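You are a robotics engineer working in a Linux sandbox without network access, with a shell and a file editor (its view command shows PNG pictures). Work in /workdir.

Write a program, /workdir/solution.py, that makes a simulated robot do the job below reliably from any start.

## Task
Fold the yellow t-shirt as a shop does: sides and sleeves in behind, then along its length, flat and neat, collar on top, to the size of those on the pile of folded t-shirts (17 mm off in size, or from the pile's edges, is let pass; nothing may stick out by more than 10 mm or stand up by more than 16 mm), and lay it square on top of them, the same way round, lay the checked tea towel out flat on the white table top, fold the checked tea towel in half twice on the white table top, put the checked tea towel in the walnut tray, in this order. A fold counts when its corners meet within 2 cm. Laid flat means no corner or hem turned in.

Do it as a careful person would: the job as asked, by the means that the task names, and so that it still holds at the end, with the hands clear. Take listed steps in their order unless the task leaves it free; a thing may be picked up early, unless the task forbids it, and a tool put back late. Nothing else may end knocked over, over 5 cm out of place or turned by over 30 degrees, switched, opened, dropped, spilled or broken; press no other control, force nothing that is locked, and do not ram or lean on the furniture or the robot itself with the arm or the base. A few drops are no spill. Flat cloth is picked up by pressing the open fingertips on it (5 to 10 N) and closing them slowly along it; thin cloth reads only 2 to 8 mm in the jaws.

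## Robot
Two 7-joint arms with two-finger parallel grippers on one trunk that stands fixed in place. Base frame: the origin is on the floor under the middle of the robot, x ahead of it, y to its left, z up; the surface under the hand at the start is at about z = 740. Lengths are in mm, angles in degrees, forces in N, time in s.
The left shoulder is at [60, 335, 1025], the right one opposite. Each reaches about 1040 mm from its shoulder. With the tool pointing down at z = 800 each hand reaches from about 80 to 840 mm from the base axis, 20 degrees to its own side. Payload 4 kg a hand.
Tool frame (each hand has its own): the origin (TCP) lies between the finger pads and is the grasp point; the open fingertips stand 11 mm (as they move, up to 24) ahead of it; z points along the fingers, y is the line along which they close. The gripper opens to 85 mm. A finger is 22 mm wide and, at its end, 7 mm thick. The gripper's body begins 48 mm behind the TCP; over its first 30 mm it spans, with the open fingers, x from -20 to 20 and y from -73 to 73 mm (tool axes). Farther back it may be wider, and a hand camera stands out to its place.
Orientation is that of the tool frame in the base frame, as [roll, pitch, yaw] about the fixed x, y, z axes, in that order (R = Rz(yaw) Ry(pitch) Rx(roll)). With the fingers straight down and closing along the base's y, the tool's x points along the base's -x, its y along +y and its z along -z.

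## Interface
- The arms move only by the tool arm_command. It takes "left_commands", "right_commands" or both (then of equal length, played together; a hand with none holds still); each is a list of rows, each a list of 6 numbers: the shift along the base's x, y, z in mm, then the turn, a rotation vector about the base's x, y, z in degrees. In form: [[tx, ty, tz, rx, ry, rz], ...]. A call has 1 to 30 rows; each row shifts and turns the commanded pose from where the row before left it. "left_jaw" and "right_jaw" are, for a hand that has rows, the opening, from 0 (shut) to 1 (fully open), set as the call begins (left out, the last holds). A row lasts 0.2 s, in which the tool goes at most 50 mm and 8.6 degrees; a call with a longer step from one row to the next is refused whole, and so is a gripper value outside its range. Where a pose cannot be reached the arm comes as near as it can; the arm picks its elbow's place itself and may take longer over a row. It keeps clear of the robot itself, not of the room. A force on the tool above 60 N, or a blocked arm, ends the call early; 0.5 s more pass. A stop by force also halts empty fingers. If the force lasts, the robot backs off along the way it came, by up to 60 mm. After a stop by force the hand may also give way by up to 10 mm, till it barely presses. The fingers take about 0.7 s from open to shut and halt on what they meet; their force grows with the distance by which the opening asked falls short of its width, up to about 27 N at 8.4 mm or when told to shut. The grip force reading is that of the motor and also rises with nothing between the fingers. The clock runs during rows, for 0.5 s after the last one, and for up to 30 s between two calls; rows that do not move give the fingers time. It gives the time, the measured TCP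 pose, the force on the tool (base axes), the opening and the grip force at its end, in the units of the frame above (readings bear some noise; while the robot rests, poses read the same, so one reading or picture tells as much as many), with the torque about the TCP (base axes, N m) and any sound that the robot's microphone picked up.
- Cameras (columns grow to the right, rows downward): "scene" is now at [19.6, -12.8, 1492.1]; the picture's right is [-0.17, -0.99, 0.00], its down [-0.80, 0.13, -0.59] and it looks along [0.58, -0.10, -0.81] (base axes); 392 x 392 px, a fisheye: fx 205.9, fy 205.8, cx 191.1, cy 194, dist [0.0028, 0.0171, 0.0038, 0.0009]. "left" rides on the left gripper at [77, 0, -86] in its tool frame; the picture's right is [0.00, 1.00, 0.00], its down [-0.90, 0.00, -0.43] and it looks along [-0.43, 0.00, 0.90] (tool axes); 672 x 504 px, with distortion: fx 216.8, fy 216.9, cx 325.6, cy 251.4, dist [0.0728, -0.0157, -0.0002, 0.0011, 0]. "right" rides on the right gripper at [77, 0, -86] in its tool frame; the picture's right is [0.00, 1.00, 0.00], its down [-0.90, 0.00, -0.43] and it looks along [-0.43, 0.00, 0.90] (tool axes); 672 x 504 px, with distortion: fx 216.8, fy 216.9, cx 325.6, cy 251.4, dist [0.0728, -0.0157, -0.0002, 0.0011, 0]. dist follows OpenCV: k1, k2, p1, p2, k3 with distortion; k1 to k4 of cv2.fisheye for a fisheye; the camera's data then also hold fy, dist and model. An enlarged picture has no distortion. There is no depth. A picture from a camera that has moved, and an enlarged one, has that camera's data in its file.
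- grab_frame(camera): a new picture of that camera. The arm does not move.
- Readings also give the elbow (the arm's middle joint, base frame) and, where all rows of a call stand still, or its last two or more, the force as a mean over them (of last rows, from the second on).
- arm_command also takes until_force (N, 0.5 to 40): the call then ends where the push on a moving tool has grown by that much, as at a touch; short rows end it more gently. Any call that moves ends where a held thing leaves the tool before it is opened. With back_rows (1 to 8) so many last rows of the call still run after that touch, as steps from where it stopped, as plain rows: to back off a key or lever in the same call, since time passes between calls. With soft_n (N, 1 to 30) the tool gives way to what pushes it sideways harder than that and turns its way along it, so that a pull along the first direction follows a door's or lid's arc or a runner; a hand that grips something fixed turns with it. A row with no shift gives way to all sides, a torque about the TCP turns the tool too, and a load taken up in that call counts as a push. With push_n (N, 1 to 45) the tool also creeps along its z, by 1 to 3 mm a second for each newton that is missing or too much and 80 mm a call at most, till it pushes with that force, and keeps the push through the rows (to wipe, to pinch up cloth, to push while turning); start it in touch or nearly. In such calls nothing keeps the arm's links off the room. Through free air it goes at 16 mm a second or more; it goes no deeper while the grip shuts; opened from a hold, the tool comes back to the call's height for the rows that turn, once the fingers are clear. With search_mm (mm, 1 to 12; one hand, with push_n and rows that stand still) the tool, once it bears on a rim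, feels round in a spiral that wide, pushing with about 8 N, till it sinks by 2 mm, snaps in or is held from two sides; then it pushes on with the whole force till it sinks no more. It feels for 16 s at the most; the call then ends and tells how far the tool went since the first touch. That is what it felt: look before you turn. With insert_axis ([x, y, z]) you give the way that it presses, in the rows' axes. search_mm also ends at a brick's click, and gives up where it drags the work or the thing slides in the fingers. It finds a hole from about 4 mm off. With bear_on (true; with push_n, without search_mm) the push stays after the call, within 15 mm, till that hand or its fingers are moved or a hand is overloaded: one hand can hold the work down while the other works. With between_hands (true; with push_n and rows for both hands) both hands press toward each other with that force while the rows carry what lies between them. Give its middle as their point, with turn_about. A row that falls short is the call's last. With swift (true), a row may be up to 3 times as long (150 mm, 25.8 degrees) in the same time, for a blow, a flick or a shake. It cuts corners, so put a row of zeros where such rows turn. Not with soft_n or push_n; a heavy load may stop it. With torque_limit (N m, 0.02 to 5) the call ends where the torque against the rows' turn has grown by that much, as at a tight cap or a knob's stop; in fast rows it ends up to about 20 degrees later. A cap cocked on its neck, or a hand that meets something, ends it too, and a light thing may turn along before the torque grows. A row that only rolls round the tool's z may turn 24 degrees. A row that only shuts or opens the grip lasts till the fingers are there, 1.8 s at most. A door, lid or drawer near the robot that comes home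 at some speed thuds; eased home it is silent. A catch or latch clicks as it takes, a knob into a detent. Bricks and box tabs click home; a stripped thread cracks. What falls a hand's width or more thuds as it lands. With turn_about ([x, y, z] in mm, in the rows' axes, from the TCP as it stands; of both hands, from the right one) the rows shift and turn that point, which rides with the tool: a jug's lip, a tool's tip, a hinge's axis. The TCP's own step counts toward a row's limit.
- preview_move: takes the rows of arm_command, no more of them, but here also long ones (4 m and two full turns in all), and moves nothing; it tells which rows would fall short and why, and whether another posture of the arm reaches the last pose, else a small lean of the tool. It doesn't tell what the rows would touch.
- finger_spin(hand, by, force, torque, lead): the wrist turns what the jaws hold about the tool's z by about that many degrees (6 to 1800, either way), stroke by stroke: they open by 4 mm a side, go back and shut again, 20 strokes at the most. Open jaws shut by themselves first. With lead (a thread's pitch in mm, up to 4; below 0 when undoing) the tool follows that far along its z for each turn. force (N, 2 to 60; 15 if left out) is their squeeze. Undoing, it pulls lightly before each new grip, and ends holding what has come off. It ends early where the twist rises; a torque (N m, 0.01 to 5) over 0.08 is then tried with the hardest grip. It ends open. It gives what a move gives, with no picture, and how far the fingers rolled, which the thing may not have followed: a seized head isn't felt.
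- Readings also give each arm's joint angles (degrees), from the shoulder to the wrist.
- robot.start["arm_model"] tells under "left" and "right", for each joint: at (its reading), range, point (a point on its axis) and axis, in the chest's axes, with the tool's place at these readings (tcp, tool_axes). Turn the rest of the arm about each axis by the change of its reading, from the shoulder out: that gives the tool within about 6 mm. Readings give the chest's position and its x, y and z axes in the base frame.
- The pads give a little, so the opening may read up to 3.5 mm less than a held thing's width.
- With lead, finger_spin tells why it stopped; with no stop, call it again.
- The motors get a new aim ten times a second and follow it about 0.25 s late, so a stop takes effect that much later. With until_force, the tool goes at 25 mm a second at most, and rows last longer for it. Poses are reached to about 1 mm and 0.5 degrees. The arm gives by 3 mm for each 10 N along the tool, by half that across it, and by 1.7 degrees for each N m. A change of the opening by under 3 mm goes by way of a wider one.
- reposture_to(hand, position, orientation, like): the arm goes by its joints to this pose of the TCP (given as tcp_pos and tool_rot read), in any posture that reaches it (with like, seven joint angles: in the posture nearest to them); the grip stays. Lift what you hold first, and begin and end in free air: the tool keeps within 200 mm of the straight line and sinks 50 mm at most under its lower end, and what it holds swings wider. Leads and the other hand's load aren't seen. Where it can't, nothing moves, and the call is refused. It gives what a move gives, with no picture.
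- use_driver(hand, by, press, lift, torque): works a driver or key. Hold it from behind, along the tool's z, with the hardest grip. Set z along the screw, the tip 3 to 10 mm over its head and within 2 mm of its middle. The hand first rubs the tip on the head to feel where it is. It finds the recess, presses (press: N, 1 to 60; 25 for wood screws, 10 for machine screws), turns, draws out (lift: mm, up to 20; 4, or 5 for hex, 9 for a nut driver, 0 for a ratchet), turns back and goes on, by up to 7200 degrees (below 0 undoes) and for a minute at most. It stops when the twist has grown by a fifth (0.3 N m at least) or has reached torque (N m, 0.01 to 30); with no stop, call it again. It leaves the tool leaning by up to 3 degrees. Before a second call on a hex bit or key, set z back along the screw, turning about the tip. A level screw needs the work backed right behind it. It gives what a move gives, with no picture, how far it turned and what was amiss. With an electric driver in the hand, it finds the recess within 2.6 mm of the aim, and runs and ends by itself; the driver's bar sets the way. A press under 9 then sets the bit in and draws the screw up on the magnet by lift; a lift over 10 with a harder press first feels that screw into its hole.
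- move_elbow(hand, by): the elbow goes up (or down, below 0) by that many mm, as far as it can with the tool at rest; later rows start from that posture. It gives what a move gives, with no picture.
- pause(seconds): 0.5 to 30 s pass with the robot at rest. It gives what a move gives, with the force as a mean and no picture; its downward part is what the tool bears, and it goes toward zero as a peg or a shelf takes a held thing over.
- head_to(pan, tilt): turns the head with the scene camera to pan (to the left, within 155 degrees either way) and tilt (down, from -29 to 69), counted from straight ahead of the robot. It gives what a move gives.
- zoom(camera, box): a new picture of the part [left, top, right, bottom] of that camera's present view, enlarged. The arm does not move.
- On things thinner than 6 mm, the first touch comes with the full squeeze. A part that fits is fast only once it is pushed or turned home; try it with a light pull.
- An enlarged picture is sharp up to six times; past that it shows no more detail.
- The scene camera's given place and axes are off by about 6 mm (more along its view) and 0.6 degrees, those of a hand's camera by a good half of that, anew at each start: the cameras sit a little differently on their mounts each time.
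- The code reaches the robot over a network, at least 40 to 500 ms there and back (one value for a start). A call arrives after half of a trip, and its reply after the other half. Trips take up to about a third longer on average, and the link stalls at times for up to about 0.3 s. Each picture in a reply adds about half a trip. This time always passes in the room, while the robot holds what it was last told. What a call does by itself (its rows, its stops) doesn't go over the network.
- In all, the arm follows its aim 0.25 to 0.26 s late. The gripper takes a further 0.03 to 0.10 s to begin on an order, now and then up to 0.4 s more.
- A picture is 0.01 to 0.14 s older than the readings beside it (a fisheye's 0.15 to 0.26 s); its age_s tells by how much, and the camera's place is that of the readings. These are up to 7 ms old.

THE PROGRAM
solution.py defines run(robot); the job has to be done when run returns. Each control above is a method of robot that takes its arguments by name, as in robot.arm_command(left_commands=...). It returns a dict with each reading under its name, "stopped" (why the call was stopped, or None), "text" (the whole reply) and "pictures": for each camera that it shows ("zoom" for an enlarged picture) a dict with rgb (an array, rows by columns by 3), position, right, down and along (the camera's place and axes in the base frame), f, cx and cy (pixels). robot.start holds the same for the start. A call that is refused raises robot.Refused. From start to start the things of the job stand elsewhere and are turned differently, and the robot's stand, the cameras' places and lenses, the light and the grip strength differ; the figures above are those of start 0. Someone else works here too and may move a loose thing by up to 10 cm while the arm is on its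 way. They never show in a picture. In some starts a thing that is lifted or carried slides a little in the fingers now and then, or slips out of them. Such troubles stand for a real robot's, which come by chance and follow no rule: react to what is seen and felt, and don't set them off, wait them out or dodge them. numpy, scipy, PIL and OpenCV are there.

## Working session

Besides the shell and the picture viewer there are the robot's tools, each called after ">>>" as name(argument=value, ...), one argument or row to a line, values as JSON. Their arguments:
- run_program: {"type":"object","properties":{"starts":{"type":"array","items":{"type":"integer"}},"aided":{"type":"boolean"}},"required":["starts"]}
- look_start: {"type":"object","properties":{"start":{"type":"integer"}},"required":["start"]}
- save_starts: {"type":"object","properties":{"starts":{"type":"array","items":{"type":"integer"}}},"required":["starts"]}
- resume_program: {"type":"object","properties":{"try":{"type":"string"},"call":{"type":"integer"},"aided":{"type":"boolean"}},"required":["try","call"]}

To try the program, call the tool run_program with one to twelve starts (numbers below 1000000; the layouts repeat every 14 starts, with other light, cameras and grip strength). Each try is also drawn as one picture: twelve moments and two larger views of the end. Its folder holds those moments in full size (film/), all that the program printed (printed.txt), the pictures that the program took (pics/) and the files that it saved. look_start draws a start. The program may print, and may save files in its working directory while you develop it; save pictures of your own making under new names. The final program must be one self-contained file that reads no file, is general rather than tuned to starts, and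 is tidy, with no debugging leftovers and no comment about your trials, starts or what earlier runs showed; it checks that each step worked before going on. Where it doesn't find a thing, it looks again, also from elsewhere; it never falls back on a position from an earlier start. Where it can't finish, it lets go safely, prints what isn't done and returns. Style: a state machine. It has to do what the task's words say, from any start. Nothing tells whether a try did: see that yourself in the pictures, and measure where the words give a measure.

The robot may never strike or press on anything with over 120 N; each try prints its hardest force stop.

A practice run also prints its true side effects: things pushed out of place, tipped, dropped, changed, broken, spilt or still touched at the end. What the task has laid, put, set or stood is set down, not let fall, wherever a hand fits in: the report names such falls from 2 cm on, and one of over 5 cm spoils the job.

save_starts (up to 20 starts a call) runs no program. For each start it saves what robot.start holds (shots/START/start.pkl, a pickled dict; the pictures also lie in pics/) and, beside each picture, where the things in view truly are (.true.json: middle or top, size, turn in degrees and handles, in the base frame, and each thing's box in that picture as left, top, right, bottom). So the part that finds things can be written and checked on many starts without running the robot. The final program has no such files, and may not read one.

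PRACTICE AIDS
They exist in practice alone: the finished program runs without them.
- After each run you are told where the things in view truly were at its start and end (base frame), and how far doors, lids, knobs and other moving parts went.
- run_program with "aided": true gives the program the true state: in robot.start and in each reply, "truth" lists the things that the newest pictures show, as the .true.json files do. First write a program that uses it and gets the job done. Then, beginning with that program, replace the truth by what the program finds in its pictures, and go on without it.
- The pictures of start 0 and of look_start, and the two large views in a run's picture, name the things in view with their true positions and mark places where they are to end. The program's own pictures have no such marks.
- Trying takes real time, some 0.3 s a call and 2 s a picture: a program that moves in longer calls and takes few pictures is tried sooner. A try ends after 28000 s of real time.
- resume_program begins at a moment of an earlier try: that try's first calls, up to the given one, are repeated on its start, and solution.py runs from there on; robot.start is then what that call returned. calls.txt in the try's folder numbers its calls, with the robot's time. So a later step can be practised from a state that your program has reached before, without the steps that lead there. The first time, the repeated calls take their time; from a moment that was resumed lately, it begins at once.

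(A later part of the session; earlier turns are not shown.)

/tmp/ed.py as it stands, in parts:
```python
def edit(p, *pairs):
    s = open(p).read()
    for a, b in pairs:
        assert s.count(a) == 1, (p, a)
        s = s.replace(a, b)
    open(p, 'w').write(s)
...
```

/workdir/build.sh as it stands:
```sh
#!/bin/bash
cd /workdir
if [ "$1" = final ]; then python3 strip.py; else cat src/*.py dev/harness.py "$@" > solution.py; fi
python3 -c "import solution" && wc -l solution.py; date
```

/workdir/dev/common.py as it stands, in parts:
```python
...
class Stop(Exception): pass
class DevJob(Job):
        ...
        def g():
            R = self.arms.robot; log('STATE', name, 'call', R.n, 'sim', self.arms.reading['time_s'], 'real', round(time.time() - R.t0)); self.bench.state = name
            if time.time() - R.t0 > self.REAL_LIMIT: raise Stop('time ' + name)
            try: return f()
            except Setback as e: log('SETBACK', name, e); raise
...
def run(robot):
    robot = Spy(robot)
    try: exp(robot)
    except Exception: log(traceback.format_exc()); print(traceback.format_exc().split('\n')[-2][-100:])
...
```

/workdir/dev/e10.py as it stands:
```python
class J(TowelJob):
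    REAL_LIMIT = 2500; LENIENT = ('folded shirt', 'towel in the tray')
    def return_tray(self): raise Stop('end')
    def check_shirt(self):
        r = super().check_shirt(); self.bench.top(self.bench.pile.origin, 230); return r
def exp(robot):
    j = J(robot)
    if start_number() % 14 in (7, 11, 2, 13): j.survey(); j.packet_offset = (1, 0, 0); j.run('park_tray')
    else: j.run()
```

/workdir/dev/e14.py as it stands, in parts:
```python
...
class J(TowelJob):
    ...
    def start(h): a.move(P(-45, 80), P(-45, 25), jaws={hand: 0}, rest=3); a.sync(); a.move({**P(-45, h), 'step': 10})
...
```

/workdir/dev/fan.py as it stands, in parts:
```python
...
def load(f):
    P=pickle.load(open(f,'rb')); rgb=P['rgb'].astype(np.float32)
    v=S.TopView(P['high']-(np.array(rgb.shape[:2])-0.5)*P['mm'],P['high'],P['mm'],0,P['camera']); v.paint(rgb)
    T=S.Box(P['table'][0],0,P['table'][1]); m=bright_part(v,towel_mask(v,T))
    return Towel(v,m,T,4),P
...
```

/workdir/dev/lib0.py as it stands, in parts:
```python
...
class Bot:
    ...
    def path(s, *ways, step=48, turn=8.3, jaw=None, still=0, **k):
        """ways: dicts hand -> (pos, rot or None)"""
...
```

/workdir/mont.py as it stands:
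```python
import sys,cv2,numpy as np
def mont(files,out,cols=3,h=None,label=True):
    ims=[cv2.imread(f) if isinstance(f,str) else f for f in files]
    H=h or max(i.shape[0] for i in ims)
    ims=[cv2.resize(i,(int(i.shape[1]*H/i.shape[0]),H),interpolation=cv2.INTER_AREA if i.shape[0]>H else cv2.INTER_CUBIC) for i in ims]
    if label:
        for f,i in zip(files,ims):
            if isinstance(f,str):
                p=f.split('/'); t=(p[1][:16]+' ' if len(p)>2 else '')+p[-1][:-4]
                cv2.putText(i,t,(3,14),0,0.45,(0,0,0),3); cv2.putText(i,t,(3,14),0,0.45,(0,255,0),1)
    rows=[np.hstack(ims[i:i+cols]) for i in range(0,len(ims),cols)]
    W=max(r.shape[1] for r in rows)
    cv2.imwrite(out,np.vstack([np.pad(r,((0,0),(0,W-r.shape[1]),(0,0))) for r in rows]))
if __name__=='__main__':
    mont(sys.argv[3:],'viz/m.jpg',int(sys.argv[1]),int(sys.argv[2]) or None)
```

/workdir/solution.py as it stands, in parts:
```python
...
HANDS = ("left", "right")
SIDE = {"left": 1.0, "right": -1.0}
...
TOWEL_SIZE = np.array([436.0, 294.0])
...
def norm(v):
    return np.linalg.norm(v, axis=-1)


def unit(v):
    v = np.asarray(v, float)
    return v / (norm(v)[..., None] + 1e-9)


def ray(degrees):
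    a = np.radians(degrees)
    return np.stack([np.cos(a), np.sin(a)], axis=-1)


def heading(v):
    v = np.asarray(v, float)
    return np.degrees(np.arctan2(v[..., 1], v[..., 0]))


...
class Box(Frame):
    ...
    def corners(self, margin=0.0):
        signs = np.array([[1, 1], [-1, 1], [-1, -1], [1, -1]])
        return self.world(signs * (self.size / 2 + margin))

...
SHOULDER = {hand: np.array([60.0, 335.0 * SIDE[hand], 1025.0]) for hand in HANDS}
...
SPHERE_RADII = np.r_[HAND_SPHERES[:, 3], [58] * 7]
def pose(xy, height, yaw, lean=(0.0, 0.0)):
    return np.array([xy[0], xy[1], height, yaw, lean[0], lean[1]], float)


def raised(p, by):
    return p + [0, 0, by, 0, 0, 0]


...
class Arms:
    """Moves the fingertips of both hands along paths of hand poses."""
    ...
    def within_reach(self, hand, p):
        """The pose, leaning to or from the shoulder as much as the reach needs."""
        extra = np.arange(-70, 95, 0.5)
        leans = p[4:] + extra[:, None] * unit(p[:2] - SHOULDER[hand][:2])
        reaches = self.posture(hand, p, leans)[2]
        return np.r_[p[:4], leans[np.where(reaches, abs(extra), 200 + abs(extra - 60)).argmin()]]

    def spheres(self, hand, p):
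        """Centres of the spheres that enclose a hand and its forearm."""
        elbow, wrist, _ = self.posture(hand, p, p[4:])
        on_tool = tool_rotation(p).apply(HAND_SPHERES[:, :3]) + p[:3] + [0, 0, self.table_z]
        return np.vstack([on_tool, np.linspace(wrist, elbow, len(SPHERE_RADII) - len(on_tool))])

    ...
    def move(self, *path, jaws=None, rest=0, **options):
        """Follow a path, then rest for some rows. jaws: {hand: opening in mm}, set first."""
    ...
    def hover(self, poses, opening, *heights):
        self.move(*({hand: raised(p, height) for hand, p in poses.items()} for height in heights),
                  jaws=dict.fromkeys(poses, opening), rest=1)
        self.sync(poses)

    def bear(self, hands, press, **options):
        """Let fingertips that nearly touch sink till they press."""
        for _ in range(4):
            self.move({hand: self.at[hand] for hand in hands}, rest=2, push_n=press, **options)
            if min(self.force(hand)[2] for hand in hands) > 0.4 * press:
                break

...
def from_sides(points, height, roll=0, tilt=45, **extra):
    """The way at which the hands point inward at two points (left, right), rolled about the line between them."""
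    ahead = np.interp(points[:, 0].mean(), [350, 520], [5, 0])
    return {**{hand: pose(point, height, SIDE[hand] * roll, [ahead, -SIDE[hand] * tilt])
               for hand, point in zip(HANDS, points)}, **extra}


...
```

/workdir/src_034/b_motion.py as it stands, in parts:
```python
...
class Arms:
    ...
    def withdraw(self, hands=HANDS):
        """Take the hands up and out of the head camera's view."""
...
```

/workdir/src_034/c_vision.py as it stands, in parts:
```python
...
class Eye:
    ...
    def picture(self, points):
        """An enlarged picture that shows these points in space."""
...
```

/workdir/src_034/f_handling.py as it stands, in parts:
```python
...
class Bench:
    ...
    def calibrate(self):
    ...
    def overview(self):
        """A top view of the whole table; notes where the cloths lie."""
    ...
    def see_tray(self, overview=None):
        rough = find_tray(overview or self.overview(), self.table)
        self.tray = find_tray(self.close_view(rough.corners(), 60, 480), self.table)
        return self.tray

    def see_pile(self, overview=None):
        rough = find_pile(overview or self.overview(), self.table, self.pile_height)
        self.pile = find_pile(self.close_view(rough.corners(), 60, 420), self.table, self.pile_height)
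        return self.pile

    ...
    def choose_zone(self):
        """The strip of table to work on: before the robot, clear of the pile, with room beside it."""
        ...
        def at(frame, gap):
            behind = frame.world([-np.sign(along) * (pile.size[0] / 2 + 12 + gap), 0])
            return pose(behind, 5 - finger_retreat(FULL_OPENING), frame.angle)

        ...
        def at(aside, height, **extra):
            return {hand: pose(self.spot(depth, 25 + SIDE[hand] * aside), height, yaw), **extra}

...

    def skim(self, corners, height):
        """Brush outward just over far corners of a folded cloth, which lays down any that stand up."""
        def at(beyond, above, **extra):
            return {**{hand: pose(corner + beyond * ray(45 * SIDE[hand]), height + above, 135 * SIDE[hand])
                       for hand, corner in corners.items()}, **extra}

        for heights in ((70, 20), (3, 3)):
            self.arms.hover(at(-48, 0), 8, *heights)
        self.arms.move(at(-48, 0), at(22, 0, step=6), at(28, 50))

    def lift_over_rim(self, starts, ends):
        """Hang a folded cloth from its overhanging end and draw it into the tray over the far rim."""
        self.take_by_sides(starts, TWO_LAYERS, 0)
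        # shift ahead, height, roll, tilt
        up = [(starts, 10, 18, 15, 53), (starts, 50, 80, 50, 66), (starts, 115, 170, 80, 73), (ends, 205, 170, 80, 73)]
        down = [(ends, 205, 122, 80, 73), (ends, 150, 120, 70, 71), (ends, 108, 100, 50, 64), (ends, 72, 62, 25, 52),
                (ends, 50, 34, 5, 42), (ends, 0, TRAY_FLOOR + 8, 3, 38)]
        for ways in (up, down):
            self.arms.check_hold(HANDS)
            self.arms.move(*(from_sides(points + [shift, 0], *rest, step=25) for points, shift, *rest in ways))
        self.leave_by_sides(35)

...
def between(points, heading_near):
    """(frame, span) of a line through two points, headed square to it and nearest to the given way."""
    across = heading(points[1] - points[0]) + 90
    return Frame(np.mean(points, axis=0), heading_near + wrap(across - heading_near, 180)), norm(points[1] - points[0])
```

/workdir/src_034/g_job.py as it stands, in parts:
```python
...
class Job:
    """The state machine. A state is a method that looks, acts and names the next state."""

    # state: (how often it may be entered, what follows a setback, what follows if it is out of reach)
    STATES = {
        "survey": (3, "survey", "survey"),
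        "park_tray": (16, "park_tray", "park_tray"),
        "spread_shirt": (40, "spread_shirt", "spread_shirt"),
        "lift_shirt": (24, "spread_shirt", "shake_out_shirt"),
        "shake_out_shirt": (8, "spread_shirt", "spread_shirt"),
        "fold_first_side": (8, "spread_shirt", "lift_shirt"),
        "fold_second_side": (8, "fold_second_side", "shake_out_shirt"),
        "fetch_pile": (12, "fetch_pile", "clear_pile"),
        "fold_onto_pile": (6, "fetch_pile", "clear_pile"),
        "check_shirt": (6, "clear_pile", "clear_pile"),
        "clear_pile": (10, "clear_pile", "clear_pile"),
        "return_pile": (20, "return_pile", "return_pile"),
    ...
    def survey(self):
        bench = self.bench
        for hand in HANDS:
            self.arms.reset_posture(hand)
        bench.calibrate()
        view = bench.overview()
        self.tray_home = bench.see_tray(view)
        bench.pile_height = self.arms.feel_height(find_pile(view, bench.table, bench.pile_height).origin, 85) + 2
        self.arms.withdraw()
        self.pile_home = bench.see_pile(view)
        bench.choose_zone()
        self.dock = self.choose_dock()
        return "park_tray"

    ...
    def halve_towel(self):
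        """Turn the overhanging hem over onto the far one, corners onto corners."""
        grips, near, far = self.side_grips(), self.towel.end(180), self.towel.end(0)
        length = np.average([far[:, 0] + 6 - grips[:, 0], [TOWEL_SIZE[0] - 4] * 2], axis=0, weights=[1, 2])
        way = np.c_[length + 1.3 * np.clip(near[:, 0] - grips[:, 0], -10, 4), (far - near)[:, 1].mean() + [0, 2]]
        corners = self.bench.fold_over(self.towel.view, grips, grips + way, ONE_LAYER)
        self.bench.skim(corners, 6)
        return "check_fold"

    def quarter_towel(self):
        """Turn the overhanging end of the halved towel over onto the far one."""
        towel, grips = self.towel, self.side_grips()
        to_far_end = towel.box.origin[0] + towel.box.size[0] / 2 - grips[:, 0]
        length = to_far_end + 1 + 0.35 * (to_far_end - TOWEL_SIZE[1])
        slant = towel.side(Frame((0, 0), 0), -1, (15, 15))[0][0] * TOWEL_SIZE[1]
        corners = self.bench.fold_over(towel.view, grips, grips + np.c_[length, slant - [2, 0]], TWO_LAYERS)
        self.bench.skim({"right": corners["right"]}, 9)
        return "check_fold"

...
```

View /workdir/viz/m.jpg

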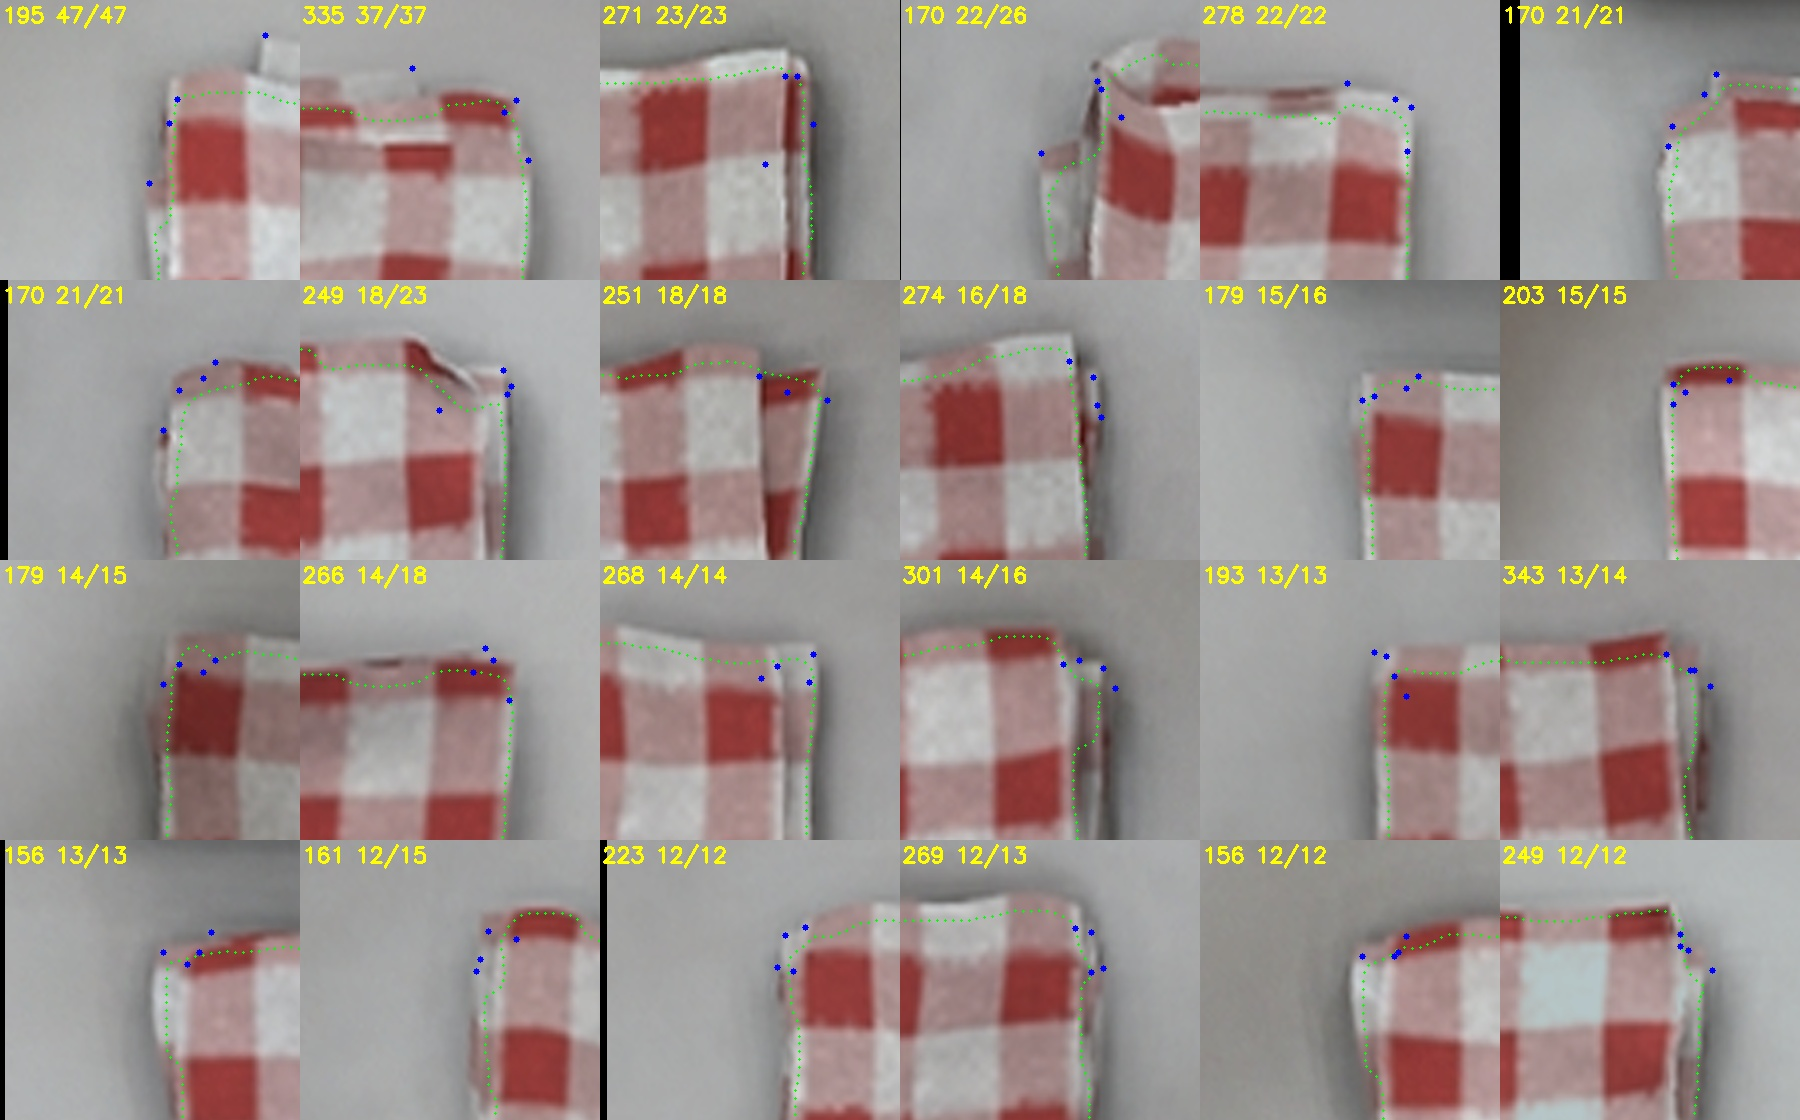

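```bash
cd /workdir; cat > /tmp/x.py <<'E'
import sys; sys.path.insert(0,'/tmp')
from ed import *
between('src/f_handling.py','    def skim(self','    def lift_over_rim','''    def skim(self, hand, corner, depth, height):
        """Brush out just over a far corner of a folded cloth, so that it lies down; the other hand holds the cloth."""
        arms, holding = self.arms, HANDS[hand == HANDS[0]]
        middle = corner - [0.7 * depth, 147 * SIDE[hand]]
        out = unit(corner - middle)

        def brush(beyond, above, **extra):
            return {hand: pose(corner + beyond * out, height + above, heading(out) + 90 * SIDE[hand]), **extra}

        starts = {**brush(-48, 0), holding: pose(middle, height, -135 * SIDE[hand], 15 * ray(45 * SIDE[hand]))}
        for heights in ((70, 20), (3, 3)):
            arms.hover(starts, 8, *heights)
        arms.bear([holding], self.SNAG, bear_on=True)
        arms.move(brush(-48, 0), brush(22, 0, step=5), until_force=self.DRAG)
        arms.move({each: raised(arms.at[each], 70) for each in HANDS})

''')
edit('src/g_job.py',('        self.bench.skim(corners, 6)\n','''        for hand in HANDS:
            self.bench.skim(hand, corners[hand], TOWEL_SIZE[0] / 2, 6)
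'''),('self.bench.skim({"right": corners["right"]}, 9)','self.bench.skim("right", corners["right"], TOWEL_SIZE[1] / 2, 9)'),('"lift_shirt": (24,','"lift_shirt": (16,'))
E
python3 /tmp/x.py; ./build.sh dev/common.py dev/e10.py; cat > /tmp/g.py <<'E'
import sys,pickle; sys.path.insert(0,'/workdir')
from solution import *
import glob
class R: start=pickle.load(open(sorted(glob.glob('/workdir/shots/*/start.pkl'))[0],'rb'))
a=Arms(R)
for ym in (-120,-30,60,150,260,330):
  for hand,corner,depth in (('left',(765,ym+147),218),('right',(765,ym-147),218),('right',(622,ym-109),147)):
    holding=HANDS[hand==HANDS[0]]; corner=np.array(corner,float); middle=corner-[0.7*depth,147*SIDE[hand]]; out=unit(corner-middle)
    res=[]
    for yaw,lean in ((135,15),(90,15),(45,15),(135,25)):
      P={hand:pose(corner-48*out,6,heading(out)+90*SIDE[hand]),holding:pose(middle,6,-yaw*SIDE[hand],lean*ray(45*SIDE[hand]))}
      Q={h:a.within_reach(h,p) for h,p in P.items()}
      s=[a.spheres(h,Q[h]) for h in HANDS]; g=norm(s[0][:,None]-s[1])-SPHERE_RADII[:,None]-SPHERE_RADII
      res.append((round(g.min()),[round(P[h][3]-heading(P[h][:2]-SHOULDER[h][:2])) for h in (hand,holding)]))
    e=a.within_reach(hand,pose(corner+22*out,6,0))
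    print(ym,hand,depth,res,'lean',Q[hand][4:].round(),e[4:].round(),Q[holding][4:].round())
E
python3 /tmp/g.py; grep -h "RES check_f" runs/02[578]_*/log.txt runs/034*/log.txt | grep mean | sed 's/.*mean//' | tr '\n' ' '; for r in runs/029_*; do grep -A3 "STATE halve" $r/log.txt | grep " l \[" | cut -c1-40; done
```

```text
2270 solution.py
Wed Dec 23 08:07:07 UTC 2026
-120 left 218 [(58, [161, -156]), (56, [161, -111]), (42, [161, -66]), (77, [161, -156])] lean [ 7. -3.] [11. -5.] [18. 18.]
-120 right 218 [(60, [-143, 174]), (56, [-143, 129]), (45, [-143, 84]), (79, [-143, 174])] lean [0. 0.] [2. 0.] [ 18. -18.]
-120 right 147 [(30, [-160, 177]), (30, [-160, 132]), (13, [-160, 87]), (48, [-160, 177])] lean [0. 0.] [0. 0.] [ 18. -18.]
-30 left 218 [(59, [154, -164]), (56, [154, -119]), (44, [154, -74]), (78, [154, -164])] lean [ 1. -1.] [ 7. -2.] [18. 18.]
-30 right 218 [(60, [-150, 168]), (56, [-150, 123]), (45, [-150, 78]), (79, [-150, 168])] lean [0. 0.] [4. 1.] [ 18. -18.]
-30 right 147 [(30, [-169, 170]), (30, [-169, 125]), (13, [-169, 80]), (48, [-169, 170])] lean [0. 0.] [0. 0.] [ 18. -18.]
60 left 218 [(60, [147, -171]), (56, [147, -126]), (45, [147, -81]), (79, [147, -171])] lean [0. 0.] [ 3. -1.] [18. 18.]
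60 right 218 [(59, [-157, 161]), (56, [-157, 116]), (43, [-157, 71]), (78, [-157, 161])] lean [3. 1.] [8. 3.] [ 18. -18.]
60 right 147 [(30, [-176, 162]), (30, [-176, 117]), (13, [-176, 72]), (48, [-176, 162])] lean [0. 0.] [0. 0.] [ 18. -18.]
150 left 218 [(60, [140, -176]), (56, [140, -131]), (45, [140, -86]), (79, [140, -176])] lean [0. 0.] [ 2. -0.] [18. 18.]
150 right 218 [(58, [-163, 154]), (56, [-163, 109]), (42, [-163, 64]), (77, [-163, 154])] lean [9. 5.] [13.  6.] [ 18. -18.]
150 right 147 [(30, [-183, 153]), (30, [-183, 108]), (13, [-183, 63]), (48, [-183, 153])] lean [0. 0.] [0. 0.] [ 18. -18.]
260 left 218 [(66, [131, -182]), (61, [131, -137]), (49, [131, -92]), (79, [131, -182])] lean [0. 0.] [3. 0.] [18. 18.]
260 right 218 [(60, [-170, 143]), (60, [-170, 98]), (43, [-170, 53]), (79, [-170, 143])] lean [16. 12.] [20. 12.] [ 18. -18.]
260 right 147 [(32, [-190, 140]), (34, [-190, 95]), (15, [-190, 50]), (49, [-190, 140])] lean [5. 5.] [4. 3.] [ 18. -18.]
330 left 218 [(83, [125, -185]), (73, [125, -140]), (63, [125, -95]), (84, [125, -185])] lean [0. 0.] [5. 1.] [19. 20.]
330 right 218 [(65, [-173, 136]), (65, [-173, 91]), (47, [-173, 46]), (82, [-173, 136])] lean [22. 18.] [25. 17.] [ 18. -18.]
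330 right 147 [(37, [-193, 131]), (39, [-193, 86]), (20, [-193, 41]), (54, [-193, 131])] lean [11. 12.] [10.  9.] [ 18. -18.]
 [620, -10]  [623, 3]  [622, 56]  [619, -28]  [616, -47]  [622, -24]  [618, 70]  [624, -41]  [619, -46]  [623, -28]  [623, 34]  [620, -37]  [622, -108]  [627, -34]  [622, -91]  [624, -90]  [618, -76]  [623, -82]  [626, -13]  [625, -81]  [625, -88]  [626, -92]  [629, -88]  [619, 46]  [623, -98]  [618, 4]  [624, 30]  [624, -66]  [621, -13]  [652, -15]  [626, -82]  [622, -30]       l [331.4, 127.3, 797.2] F[0.1, 0.0
      l [328.4, 263.4, 797.5] F[0.2, 0.0
      l [331.3, 187.0, 797.5] F[0.0, -0.
      l [331.6, 120.5, 800.1] F[0.2, -0.
      l [333.5, 153.1, 799.6] F[0.1, 0.1
      l [331.4, 224.3, 798.3] F[0.1, 0.1
      l [330.9, 159.5, 796.8] F[0.1, 0.0
      l [332.5, 146.3, 799.0] F[-0.3, -0
      l [331.7, 149.6, 798.1] F[-0.0, 0.
      l [330.0, 278.7, 796.3] F[0.1, 0.0
```

```bash
cd /workdir; cat > /tmp/g.py <<'E'
import sys,pickle; sys.path.insert(0,'/workdir')
from solution import *
import glob
class R: start=pickle.load(open(sorted(glob.glob('/workdir/shots/*/start.pkl'))[0],'rb'))
m=R.start['arm_model']['right']; print([j['range'] for j in (m['joints'] if isinstance(m,dict) and 'joints' in m else m)])
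a=Arms(R)
def gap(P):
    s=[a.spheres(h,a.within_reach(h,P[h])) for h in HANDS]; return round((norm(s[0][:,None]-s[1])-SPHERE_RADII[:,None]-SPHERE_RADII).min())
def st(hand,corner,depth,beyond=-48):
    holding=HANDS[hand==HANDS[0]]; corner=np.array(corner,float); middle=corner-[0.7*depth,147*SIDE[hand]]; out=unit(corner-middle)
    return {hand:pose(corner+beyond*out,6,heading(out)-90*SIDE[hand]),holding:pose(middle,6,-90*SIDE[hand],(0,20*SIDE[hand]))}
def way(A,B): return [gap({h:A[h]+(B[h]-A[h])*t for h in HANDS}) for t in np.linspace(0,1,7)]
for ym in (-30,60,150,260):
    F=from_sides(np.array([[765,ym+160],[765,ym-160]]),20,180,45); G=from_sides(np.array([[622,ym+122],[622,ym-122]]),20,180,45)
    print(ym,way(F,st('left',(765,ym+147),218)),way(st('left',(765,ym+147),218,22),st('right',(765,ym-147),218)),way(st('left',(765,ym+147),218,-48),st('right',(765,ym-147),218)),way(G,st('right',(622,ym-109),147)))
E
python3 /tmp/g.py
```

```text
Traceback (most recent call last):
  File "/tmp/g.py", line 5, in <module>
    m=R.start['arm_model']['right']; print([j['range'] for j in (m['joints'] if isinstance(m,dict) and 'joints' in m else m)])
                                            ~^^^^^^^^^
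TypeError: string indices must be integers, not 'str'
```

```bash
cd /workdir; sed -i "s/^m=R.*/m=R.start['arm_model']['right']; print(m['range'])/" /tmp/g.py; python3 /tmp/g.py
```

```text
[[-175.0, 175.0], [-126.0, 126.0], [-175.0, 175.0], [2.0, 145.0], [-175.0, 175.0], [-117.0, 117.0], [-175.0, 175.0]]
-30 [297, 261, 227, 191, 145, 96, 59] [124, 84, 53, 33, 27, 35, 59] [59, 30, 12, 6, 12, 30, 59] [221, 197, 172, 146, 112, 66, 37]
60 [297, 261, 227, 191, 145, 96, 59] [124, 84, 53, 33, 27, 35, 59] [59, 30, 12, 6, 12, 30, 59] [221, 197, 172, 146, 112, 66, 37]
150 [297, 261, 227, 191, 145, 96, 59] [125, 84, 53, 34, 30, 39, 60] [59, 30, 12, 7, 14, 32, 60] [221, 197, 172, 146, 112, 66, 37]
260 [297, 261, 226, 191, 147, 99, 64] [129, 93, 65, 48, 41, 47, 65] [64, 38, 23, 18, 23, 40, 65] [221, 197, 172, 146, 112, 67, 41]
```

```bash
cd /workdir; cat > /tmp/x.py <<'E'
import sys; sys.path.insert(0,'/tmp')
from ed import *
between('src/f_handling.py','    def skim(self','    def lift_over_rim','''    def skim(self, hand, corner, depth, height):
        """Brush out just over a far corner of the folded towel, to lay it down, while the other hand holds it."""
        arms, (holding,) = self.arms, set(HANDS) - {hand}
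        held = corner - [0.7 * depth, SIDE[hand] * TOWEL_SIZE[1] / 2]
        out = unit(corner - held)

        def brush(beyond, above, **extra):
            return {hand: pose(corner + beyond * out, height + above, heading(out) - 90 * SIDE[hand]), **extra}

        starts = {**brush(-48, 0), holding: pose(held, height, 90 * SIDE[holding], (0, 17 * SIDE[hand]))}
        for heights in ((70, 20), (3, 3)):
            arms.hover(starts, 8, *heights)
        arms.bear([holding], 2 * self.DRAG, bear_on=True)
        arms.move(brush(-48, 0), brush(22, 0, step=5), until_force=self.DRAG)
        arms.move({**brush(26, 70), holding: raised(arms.at[holding], 70)})

''')
E
python3 /tmp/x.py; ./build.sh dev/common.py dev/e10.py; python3 dev/fake6.py 7 2>&1 | tail -5; cat > dev/e18.py <<'E'
class J(TowelJob):
    def quick(self):
        b = self.bench; b.state = 'q'; self.arms.withdraw(); b.calibrate(); v = b.overview(); b.pile_height = 42
        self.tray_home = b.see_tray(v); self.pile_home = b.see_pile(v); b.choose_zone()
    def fetch_tray(self): raise Stop('end')
def exp(robot):
    j = J(robot); j.quick(); a = j.arms; b = j.bench; skim = b.skim
    def rel(tag):
        b.eye.picture(np.array([[450, -100, 740], [800, 250, 740.]])); b.state = tag; j.res()
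    def logged(*x): rel('preskim'); skim(*x); rel('posskim')
    b.skim = logged
    b.skim('left', np.array([771, 198.]), 218, 6); b.skim('right', np.array([759.5, -91]), 218, 6)
    j.run('check_fold')
E
./build.sh dev/common.py dev/e18.py; sed -n 196,200p runs/034_start335/calls.txt | cut -c1-120
```

```text
2270 solution.py
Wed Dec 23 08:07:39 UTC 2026
Not done: fold the t-shirt and lay it on the pile; put the pile back in its place
7 sim 413 cpu 4
survey park_tray spread_towel lift_towel spread_towel shift_towel spread_towel shift_towel spread_towel lift_towel spread_towel smooth_towel spread_towel edge_towel halve_towel check_fold edge_towel edge_towel quarter_towel check_fold edge_towel fetch_tray fetch_tray edge_towel load_tray check_towel return_tray return_tray 
2274 solution.py
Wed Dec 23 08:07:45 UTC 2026
196 391.2 s arm_command
197 392.8 s arm_command
198 393.1 s zoom
199 396.1 s arm_command
200 397.4 s arm_command
```

>>> resume_program(
  try="034_start335",
  call=198,
  aided=true,
)

```text
start 335: the program ran to its end; ended at 545 s after 82 calls; force stops 0; side effects: none; picture: runs/035_start335/film.png
truly, at the start (base frame, mm): yellow t-shirt middle [793.0, 504.0, 773.0], its own corners (two of the hem, then the upper outer ends) [[744.0, 423.0, 742.0], [715.0, 597.0, 745.0], [786.0, 572.0, 741.0], [797.0, 483.0, 741.0]], the middle of its top edge [808.0, 570.0, 742.0], 18% lying open; checked tea towel middle [517.0, 422.0, 762.0], its own corners [[471.0, 445.0, 741.0], [419.0, 394.0, 769.0], [626.0, 414.0, 741.0], [596.0, 528.0, 742.0]], 20% lying open; white table top top [699.0, 110.0, 740.0], turned 90.0 degrees; linen tray top [640.0, 115.0, 746.0], turned -35.0 degrees; walnut tray middle [640.0, 115.0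, 755.0], turned -35.0 degrees
truly, at the end (base frame, mm): yellow t-shirt middle [793.0, 504.0, 773.0], its own corners (two of the hem, then the upper outer ends) [[744.0, 423.0, 742.0], [715.0, 597.0, 745.0], [786.0, 572.0, 741.0], [797.0, 483.0, 741.0]], the middle of its top edge [808.0, 570.0, 742.0], 18% lying open; checked tea towel middle [397.0, 59.0, 742.0], its own corners [[463.0, -48.0, 746.0], [473.0, -34.0, 741.0], [471.0, -44.0, 742.0], [468.0, -48.0, 743.0]], 25% lying open; white table top top [699.0, 110.0, 740.0], turned 90.0 degrees; linen tray top [863.0, -296.0, 746.0], turned -5.0 degrees; folded blue t-shirt middle [573.0, -301.0, 771.0], turned 3.0 degrees; nylon collar middle [424.0, 785.0, 745.0], turned -90.0 degrees; domed nut middle [359.0, 795.0, 751.0], turned -90.0 degrees; folded green t-shirt middle [579.0, -289.0, 750.0], turned 0.0 degrees; long brass spacer middle [569.0, 808.0, 773.0], turned -90.0 degrees; thumb nut middle [359.0, 860.0, 746.0], turned -90.0 degrees; grind wheel middle [424.0, 860.0, 746.0], turned -90.0 degrees
<run_path>.Stop: end
```

```bash
cd /workdir; grep -E "^RES" runs/035_start335/log.txt | cut -c1-170; awk '/^RES preskim/{f=1} f{print} /^RES posskim/{f=0; print "--"}' runs/035_start335/log.txt | grep -v "^RES\|zoom" | cut -c1-130; python3 mont.py 3 520 runs/035_start335/v0[1345]*.jpg
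```

```text
RES preskim p0 c16 0.5 top 16 [0, 1, -11] [-11, 3, -2] x [763, 764] z [4, 1, 3, 15]
RES posskim p0 c23 0.5 top 16 [0, 1, -11] [-11, 3, -2] x [763, 764] z [4, 1, 3, 15]
RES preskim p0 c24 0.5 top 16 [0, 1, -11] [-11, 3, -2] x [763, 764] z [4, 1, 3, 15]
RES posskim p0 c31 0.5 top 16 [0, 2, -8] [-10, 3, -2] x [763, 765] z [4, 1, 3, 12]
RES check_f p1 c35 0.5 top 16 [0, 2, -8] [-10, 3, -2] x [763, 765] z [4, 1, 3, 12]
RES edge_to p2 c44 0.5 top 16 [2, -1, -9] [3, 10, -2] x [378, 380] z [4, 1, 3, 13]
RES edge_to p3 c52 0.5 top 16 [3, -1, -10] [3, 11, -2] x [332, 335] z [1, 1, 3, 11]
RES preskim p3 c63 0.25 top 17 rel [[-5, -4, 6], [4, 9, 1], [2, -1, 2], [-2, -5, 2]] MAX 17 mean [623, -44]
RES posskim p3 c70 0.25 top 17 rel [[-4, -4, 5], [4, 9, 1], [2, -1, 2], [-2, -5, 2]] MAX 16 mean [622, -44]
RES check_f p4 c73 0.25 top 17 rel [[-4, -4, 5], [4, 9, 1], [2, -1, 2], [-2, -5, 2]] MAX 16 mean [622, -44]
RES edge_to p5 c82 0.25 top 15 rel [[-6, -4, 6], [4, 10, 1], [2, 0, 2], [-1, -4, 3]] MAX 18 mean [469, -44]
17 arm_command real 3.2 (27) sim 416.5 rows 17 {'left_jaw': 0.09, 'right_jaw': 0.09} 
      l [736.3, 164.5, 790.3] F[-0.3, 0.4, -0.2] w7.9 g0 q[10, 70, -13, 35, 13, 76, 28]
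      r [619.3, 42.9, 792.1] F[-0.5, 0.0, -0.9] w7.9 g0 q[29, 58, 6, 63, -24, 54, -103]
18 arm_command real 2.7 (30) sim 417.8 rows 3 {'left_jaw': 0.09, 'right_jaw': 0.09} 
      l [737.0, 165.5, 773.6] F[-0.0, 0.1, -0.2] w7.9 g0 q[10, 71, -13, 36, 13, 74, 28]
      r [618.9, 43.7, 775.2] F[0.4, 0.4, -0.4] w7.9 g0 q[29, 59, 5, 64, -25, 52, -102]
19 arm_command real 2.4 (32) sim 419.1 rows 3 {'push_n': 6.0, 'bear_on': True} 
      r [619.0, 45.6, 768.4] F[-0.1, -0.1, 0.5] w7.9 g0 q[29, 60, 5, 64, -25, 52, -102]
20 arm_command real 3.5 (36) sim 420.4 rows 3 {'push_n': 6.0, 'bear_on': True} 
      r [619.3, 46.9, 768.2] F[-0.4, -1.2, 4.9] w7.9 g0 q[29, 60, 5, 63, -25, 51, -102]
21 arm_command real 9.0 (45) sim 424.3 rows 15 {'until_force': 3.0} 
      l [785.0, 213.1, 770.6] F[-0.4, -0.6, 0.2] w7.9 g0 q[6, 73, -13, 30, 13, 72, 33]
22 arm_command real 2.6 (47) sim 425.5 rows 2  
      l [786.0, 216.4, 841.7] F[-0.1, 0.3, 0.2] w7.9 g0 q[6, 67, -13, 32, 13, 75, 33]
      r [618.5, 46.9, 833.6] F[-0.8, -0.3, -0.1] w7.9 g0 q[30, 55, 6, 61, -24, 58, -105]
--
25 arm_command real 3.6 (53) sim 430.8 rows 20 {'right_jaw': 0.09, 'left_jaw': 0.09} 
      l [606.1, 63.0, 791.6] F[0.3, 0.3, -0.3] w7.9 g0 q[19, 52, 3, 78, -24, 48, -92]
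      r [723.0, -57.9, 786.1] F[0.5, 0.7, -0.4] w7.9 g0 q[20, 71, -8, 33, 8, 74, 21]
26 arm_command real 1.9 (55) sim 432.1 rows 3 {'right_jaw': 0.09, 'left_jaw': 0.09} 
      l [607.6, 63.2, 775.7] F[0.3, -0.2, -0.3] w7.9 g0 q[19, 53, 2, 78, -25, 47, -91]
      r [724.3, -58.2, 773.4] F[0.2, 0.1, -0.0] w7.9 g0 q[20, 72, -8, 31, 8, 75, 21]
27 arm_command real 2.5 (58) sim 433.4 rows 3 {'push_n': 6.0, 'bear_on': True} 
      l [607.4, 60.9, 768.5] F[-0.0, 0.1, 0.3] w7.9 g0 q[19, 54, 2, 78, -25, 46, -91]
28 arm_command real 3.1 (61) sim 434.7 rows 3 {'push_n': 6.0, 'bear_on': True} 
      l [607.8, 60.1, 768.1] F[-0.4, 1.0, 5.2] w7.9 g0 q[19, 54, 2, 78, -25, 46, -91]
29 arm_command real 9.1 (70) sim 438.4 rows 15 {'until_force': 3.0} 
      r [772.0, -107.0, 772.0] F[0.2, -0.5, -0.3] w7.9 g0 q[16, 73, -8, 30, 9, 70, 26]
30 arm_command real 2.6 (72) sim 439.6 rows 2  
      l [607.8, 60.0, 834.2] F[0.5, -0.4, -0.7] w7.9 g0 q[20, 48, 4, 75, -24, 54, -94]
      r [775.3, -109.6, 842.9] F[-0.2, -0.4, -0.9] w7.9 g0 q[15, 68, -9, 28, 8, 75, 27]
--
64 arm_command real 6.3 (250) sim 514.6 rows 30 {'right_jaw': 0.09, 'left_jaw': 0.09} 
      l [519.4, 108.8, 794.5] F[0.0, -0.4, -0.1] w7.1 g0 q[16, 42, 0, 99, -28, 37, -84]
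      r [594.0, -5.9, 791.8] F[0.6, -0.6, -0.4] w8.8 g0 q[22, 59, -22, 62, 22, 63, -9]
65 arm_command real 2.3 (252) sim 515.9 rows 3 {'right_jaw': 0.09, 'left_jaw': 0.09} 
      l [518.2, 108.6, 779.0] F[-0.2, 0.1, -0.3] w7.1 g0 q[15, 44, -1, 100, -28, 35, -82]
      r [594.5, -6.4, 776.9] F[-0.5, 0.1, -0.2] w8.8 g0 q[21, 60, -22, 63, 22, 61, -9]
66 arm_command real 2.9 (255) sim 517.2 rows 3 {'push_n': 6.0, 'bear_on': True} 
      l [518.4, 106.6, 771.2] F[0.1, 0.2, -0.2] w7.1 g0 q[15, 45, -1, 100, -29, 34, -82]
67 arm_command real 5.0 (260) sim 518.5 rows 3 {'push_n': 6.0, 'bear_on': True} 
      l [518.9, 105.3, 769.1] F[-0.4, 0.9, 4.3] w7.1 g0 q[16, 45, -1, 100, -29, 34, -82]
68 arm_command real 15.9 (276) sim 522.2 rows 15 {'until_force': 3.0} 
      r [634.1, -63.2, 772.0] F[0.3, -0.3, 0.1] w8.8 g0 q[15, 62, -24, 60, 23, 62, -3]
69 arm_command real 3.8 (280) sim 523.4 rows 2  
      l [517.9, 105.7, 835.5] F[-0.5, -1.7, 0.1] w7.1 g0 q[18, 38, 2, 98, -26, 42, -86]
      r [636.0, -66.0, 842.1] F[-0.5, 0.7, -0.9] w8.8 g0 q[15, 57, -24, 57, 21, 70, -1]
--
```

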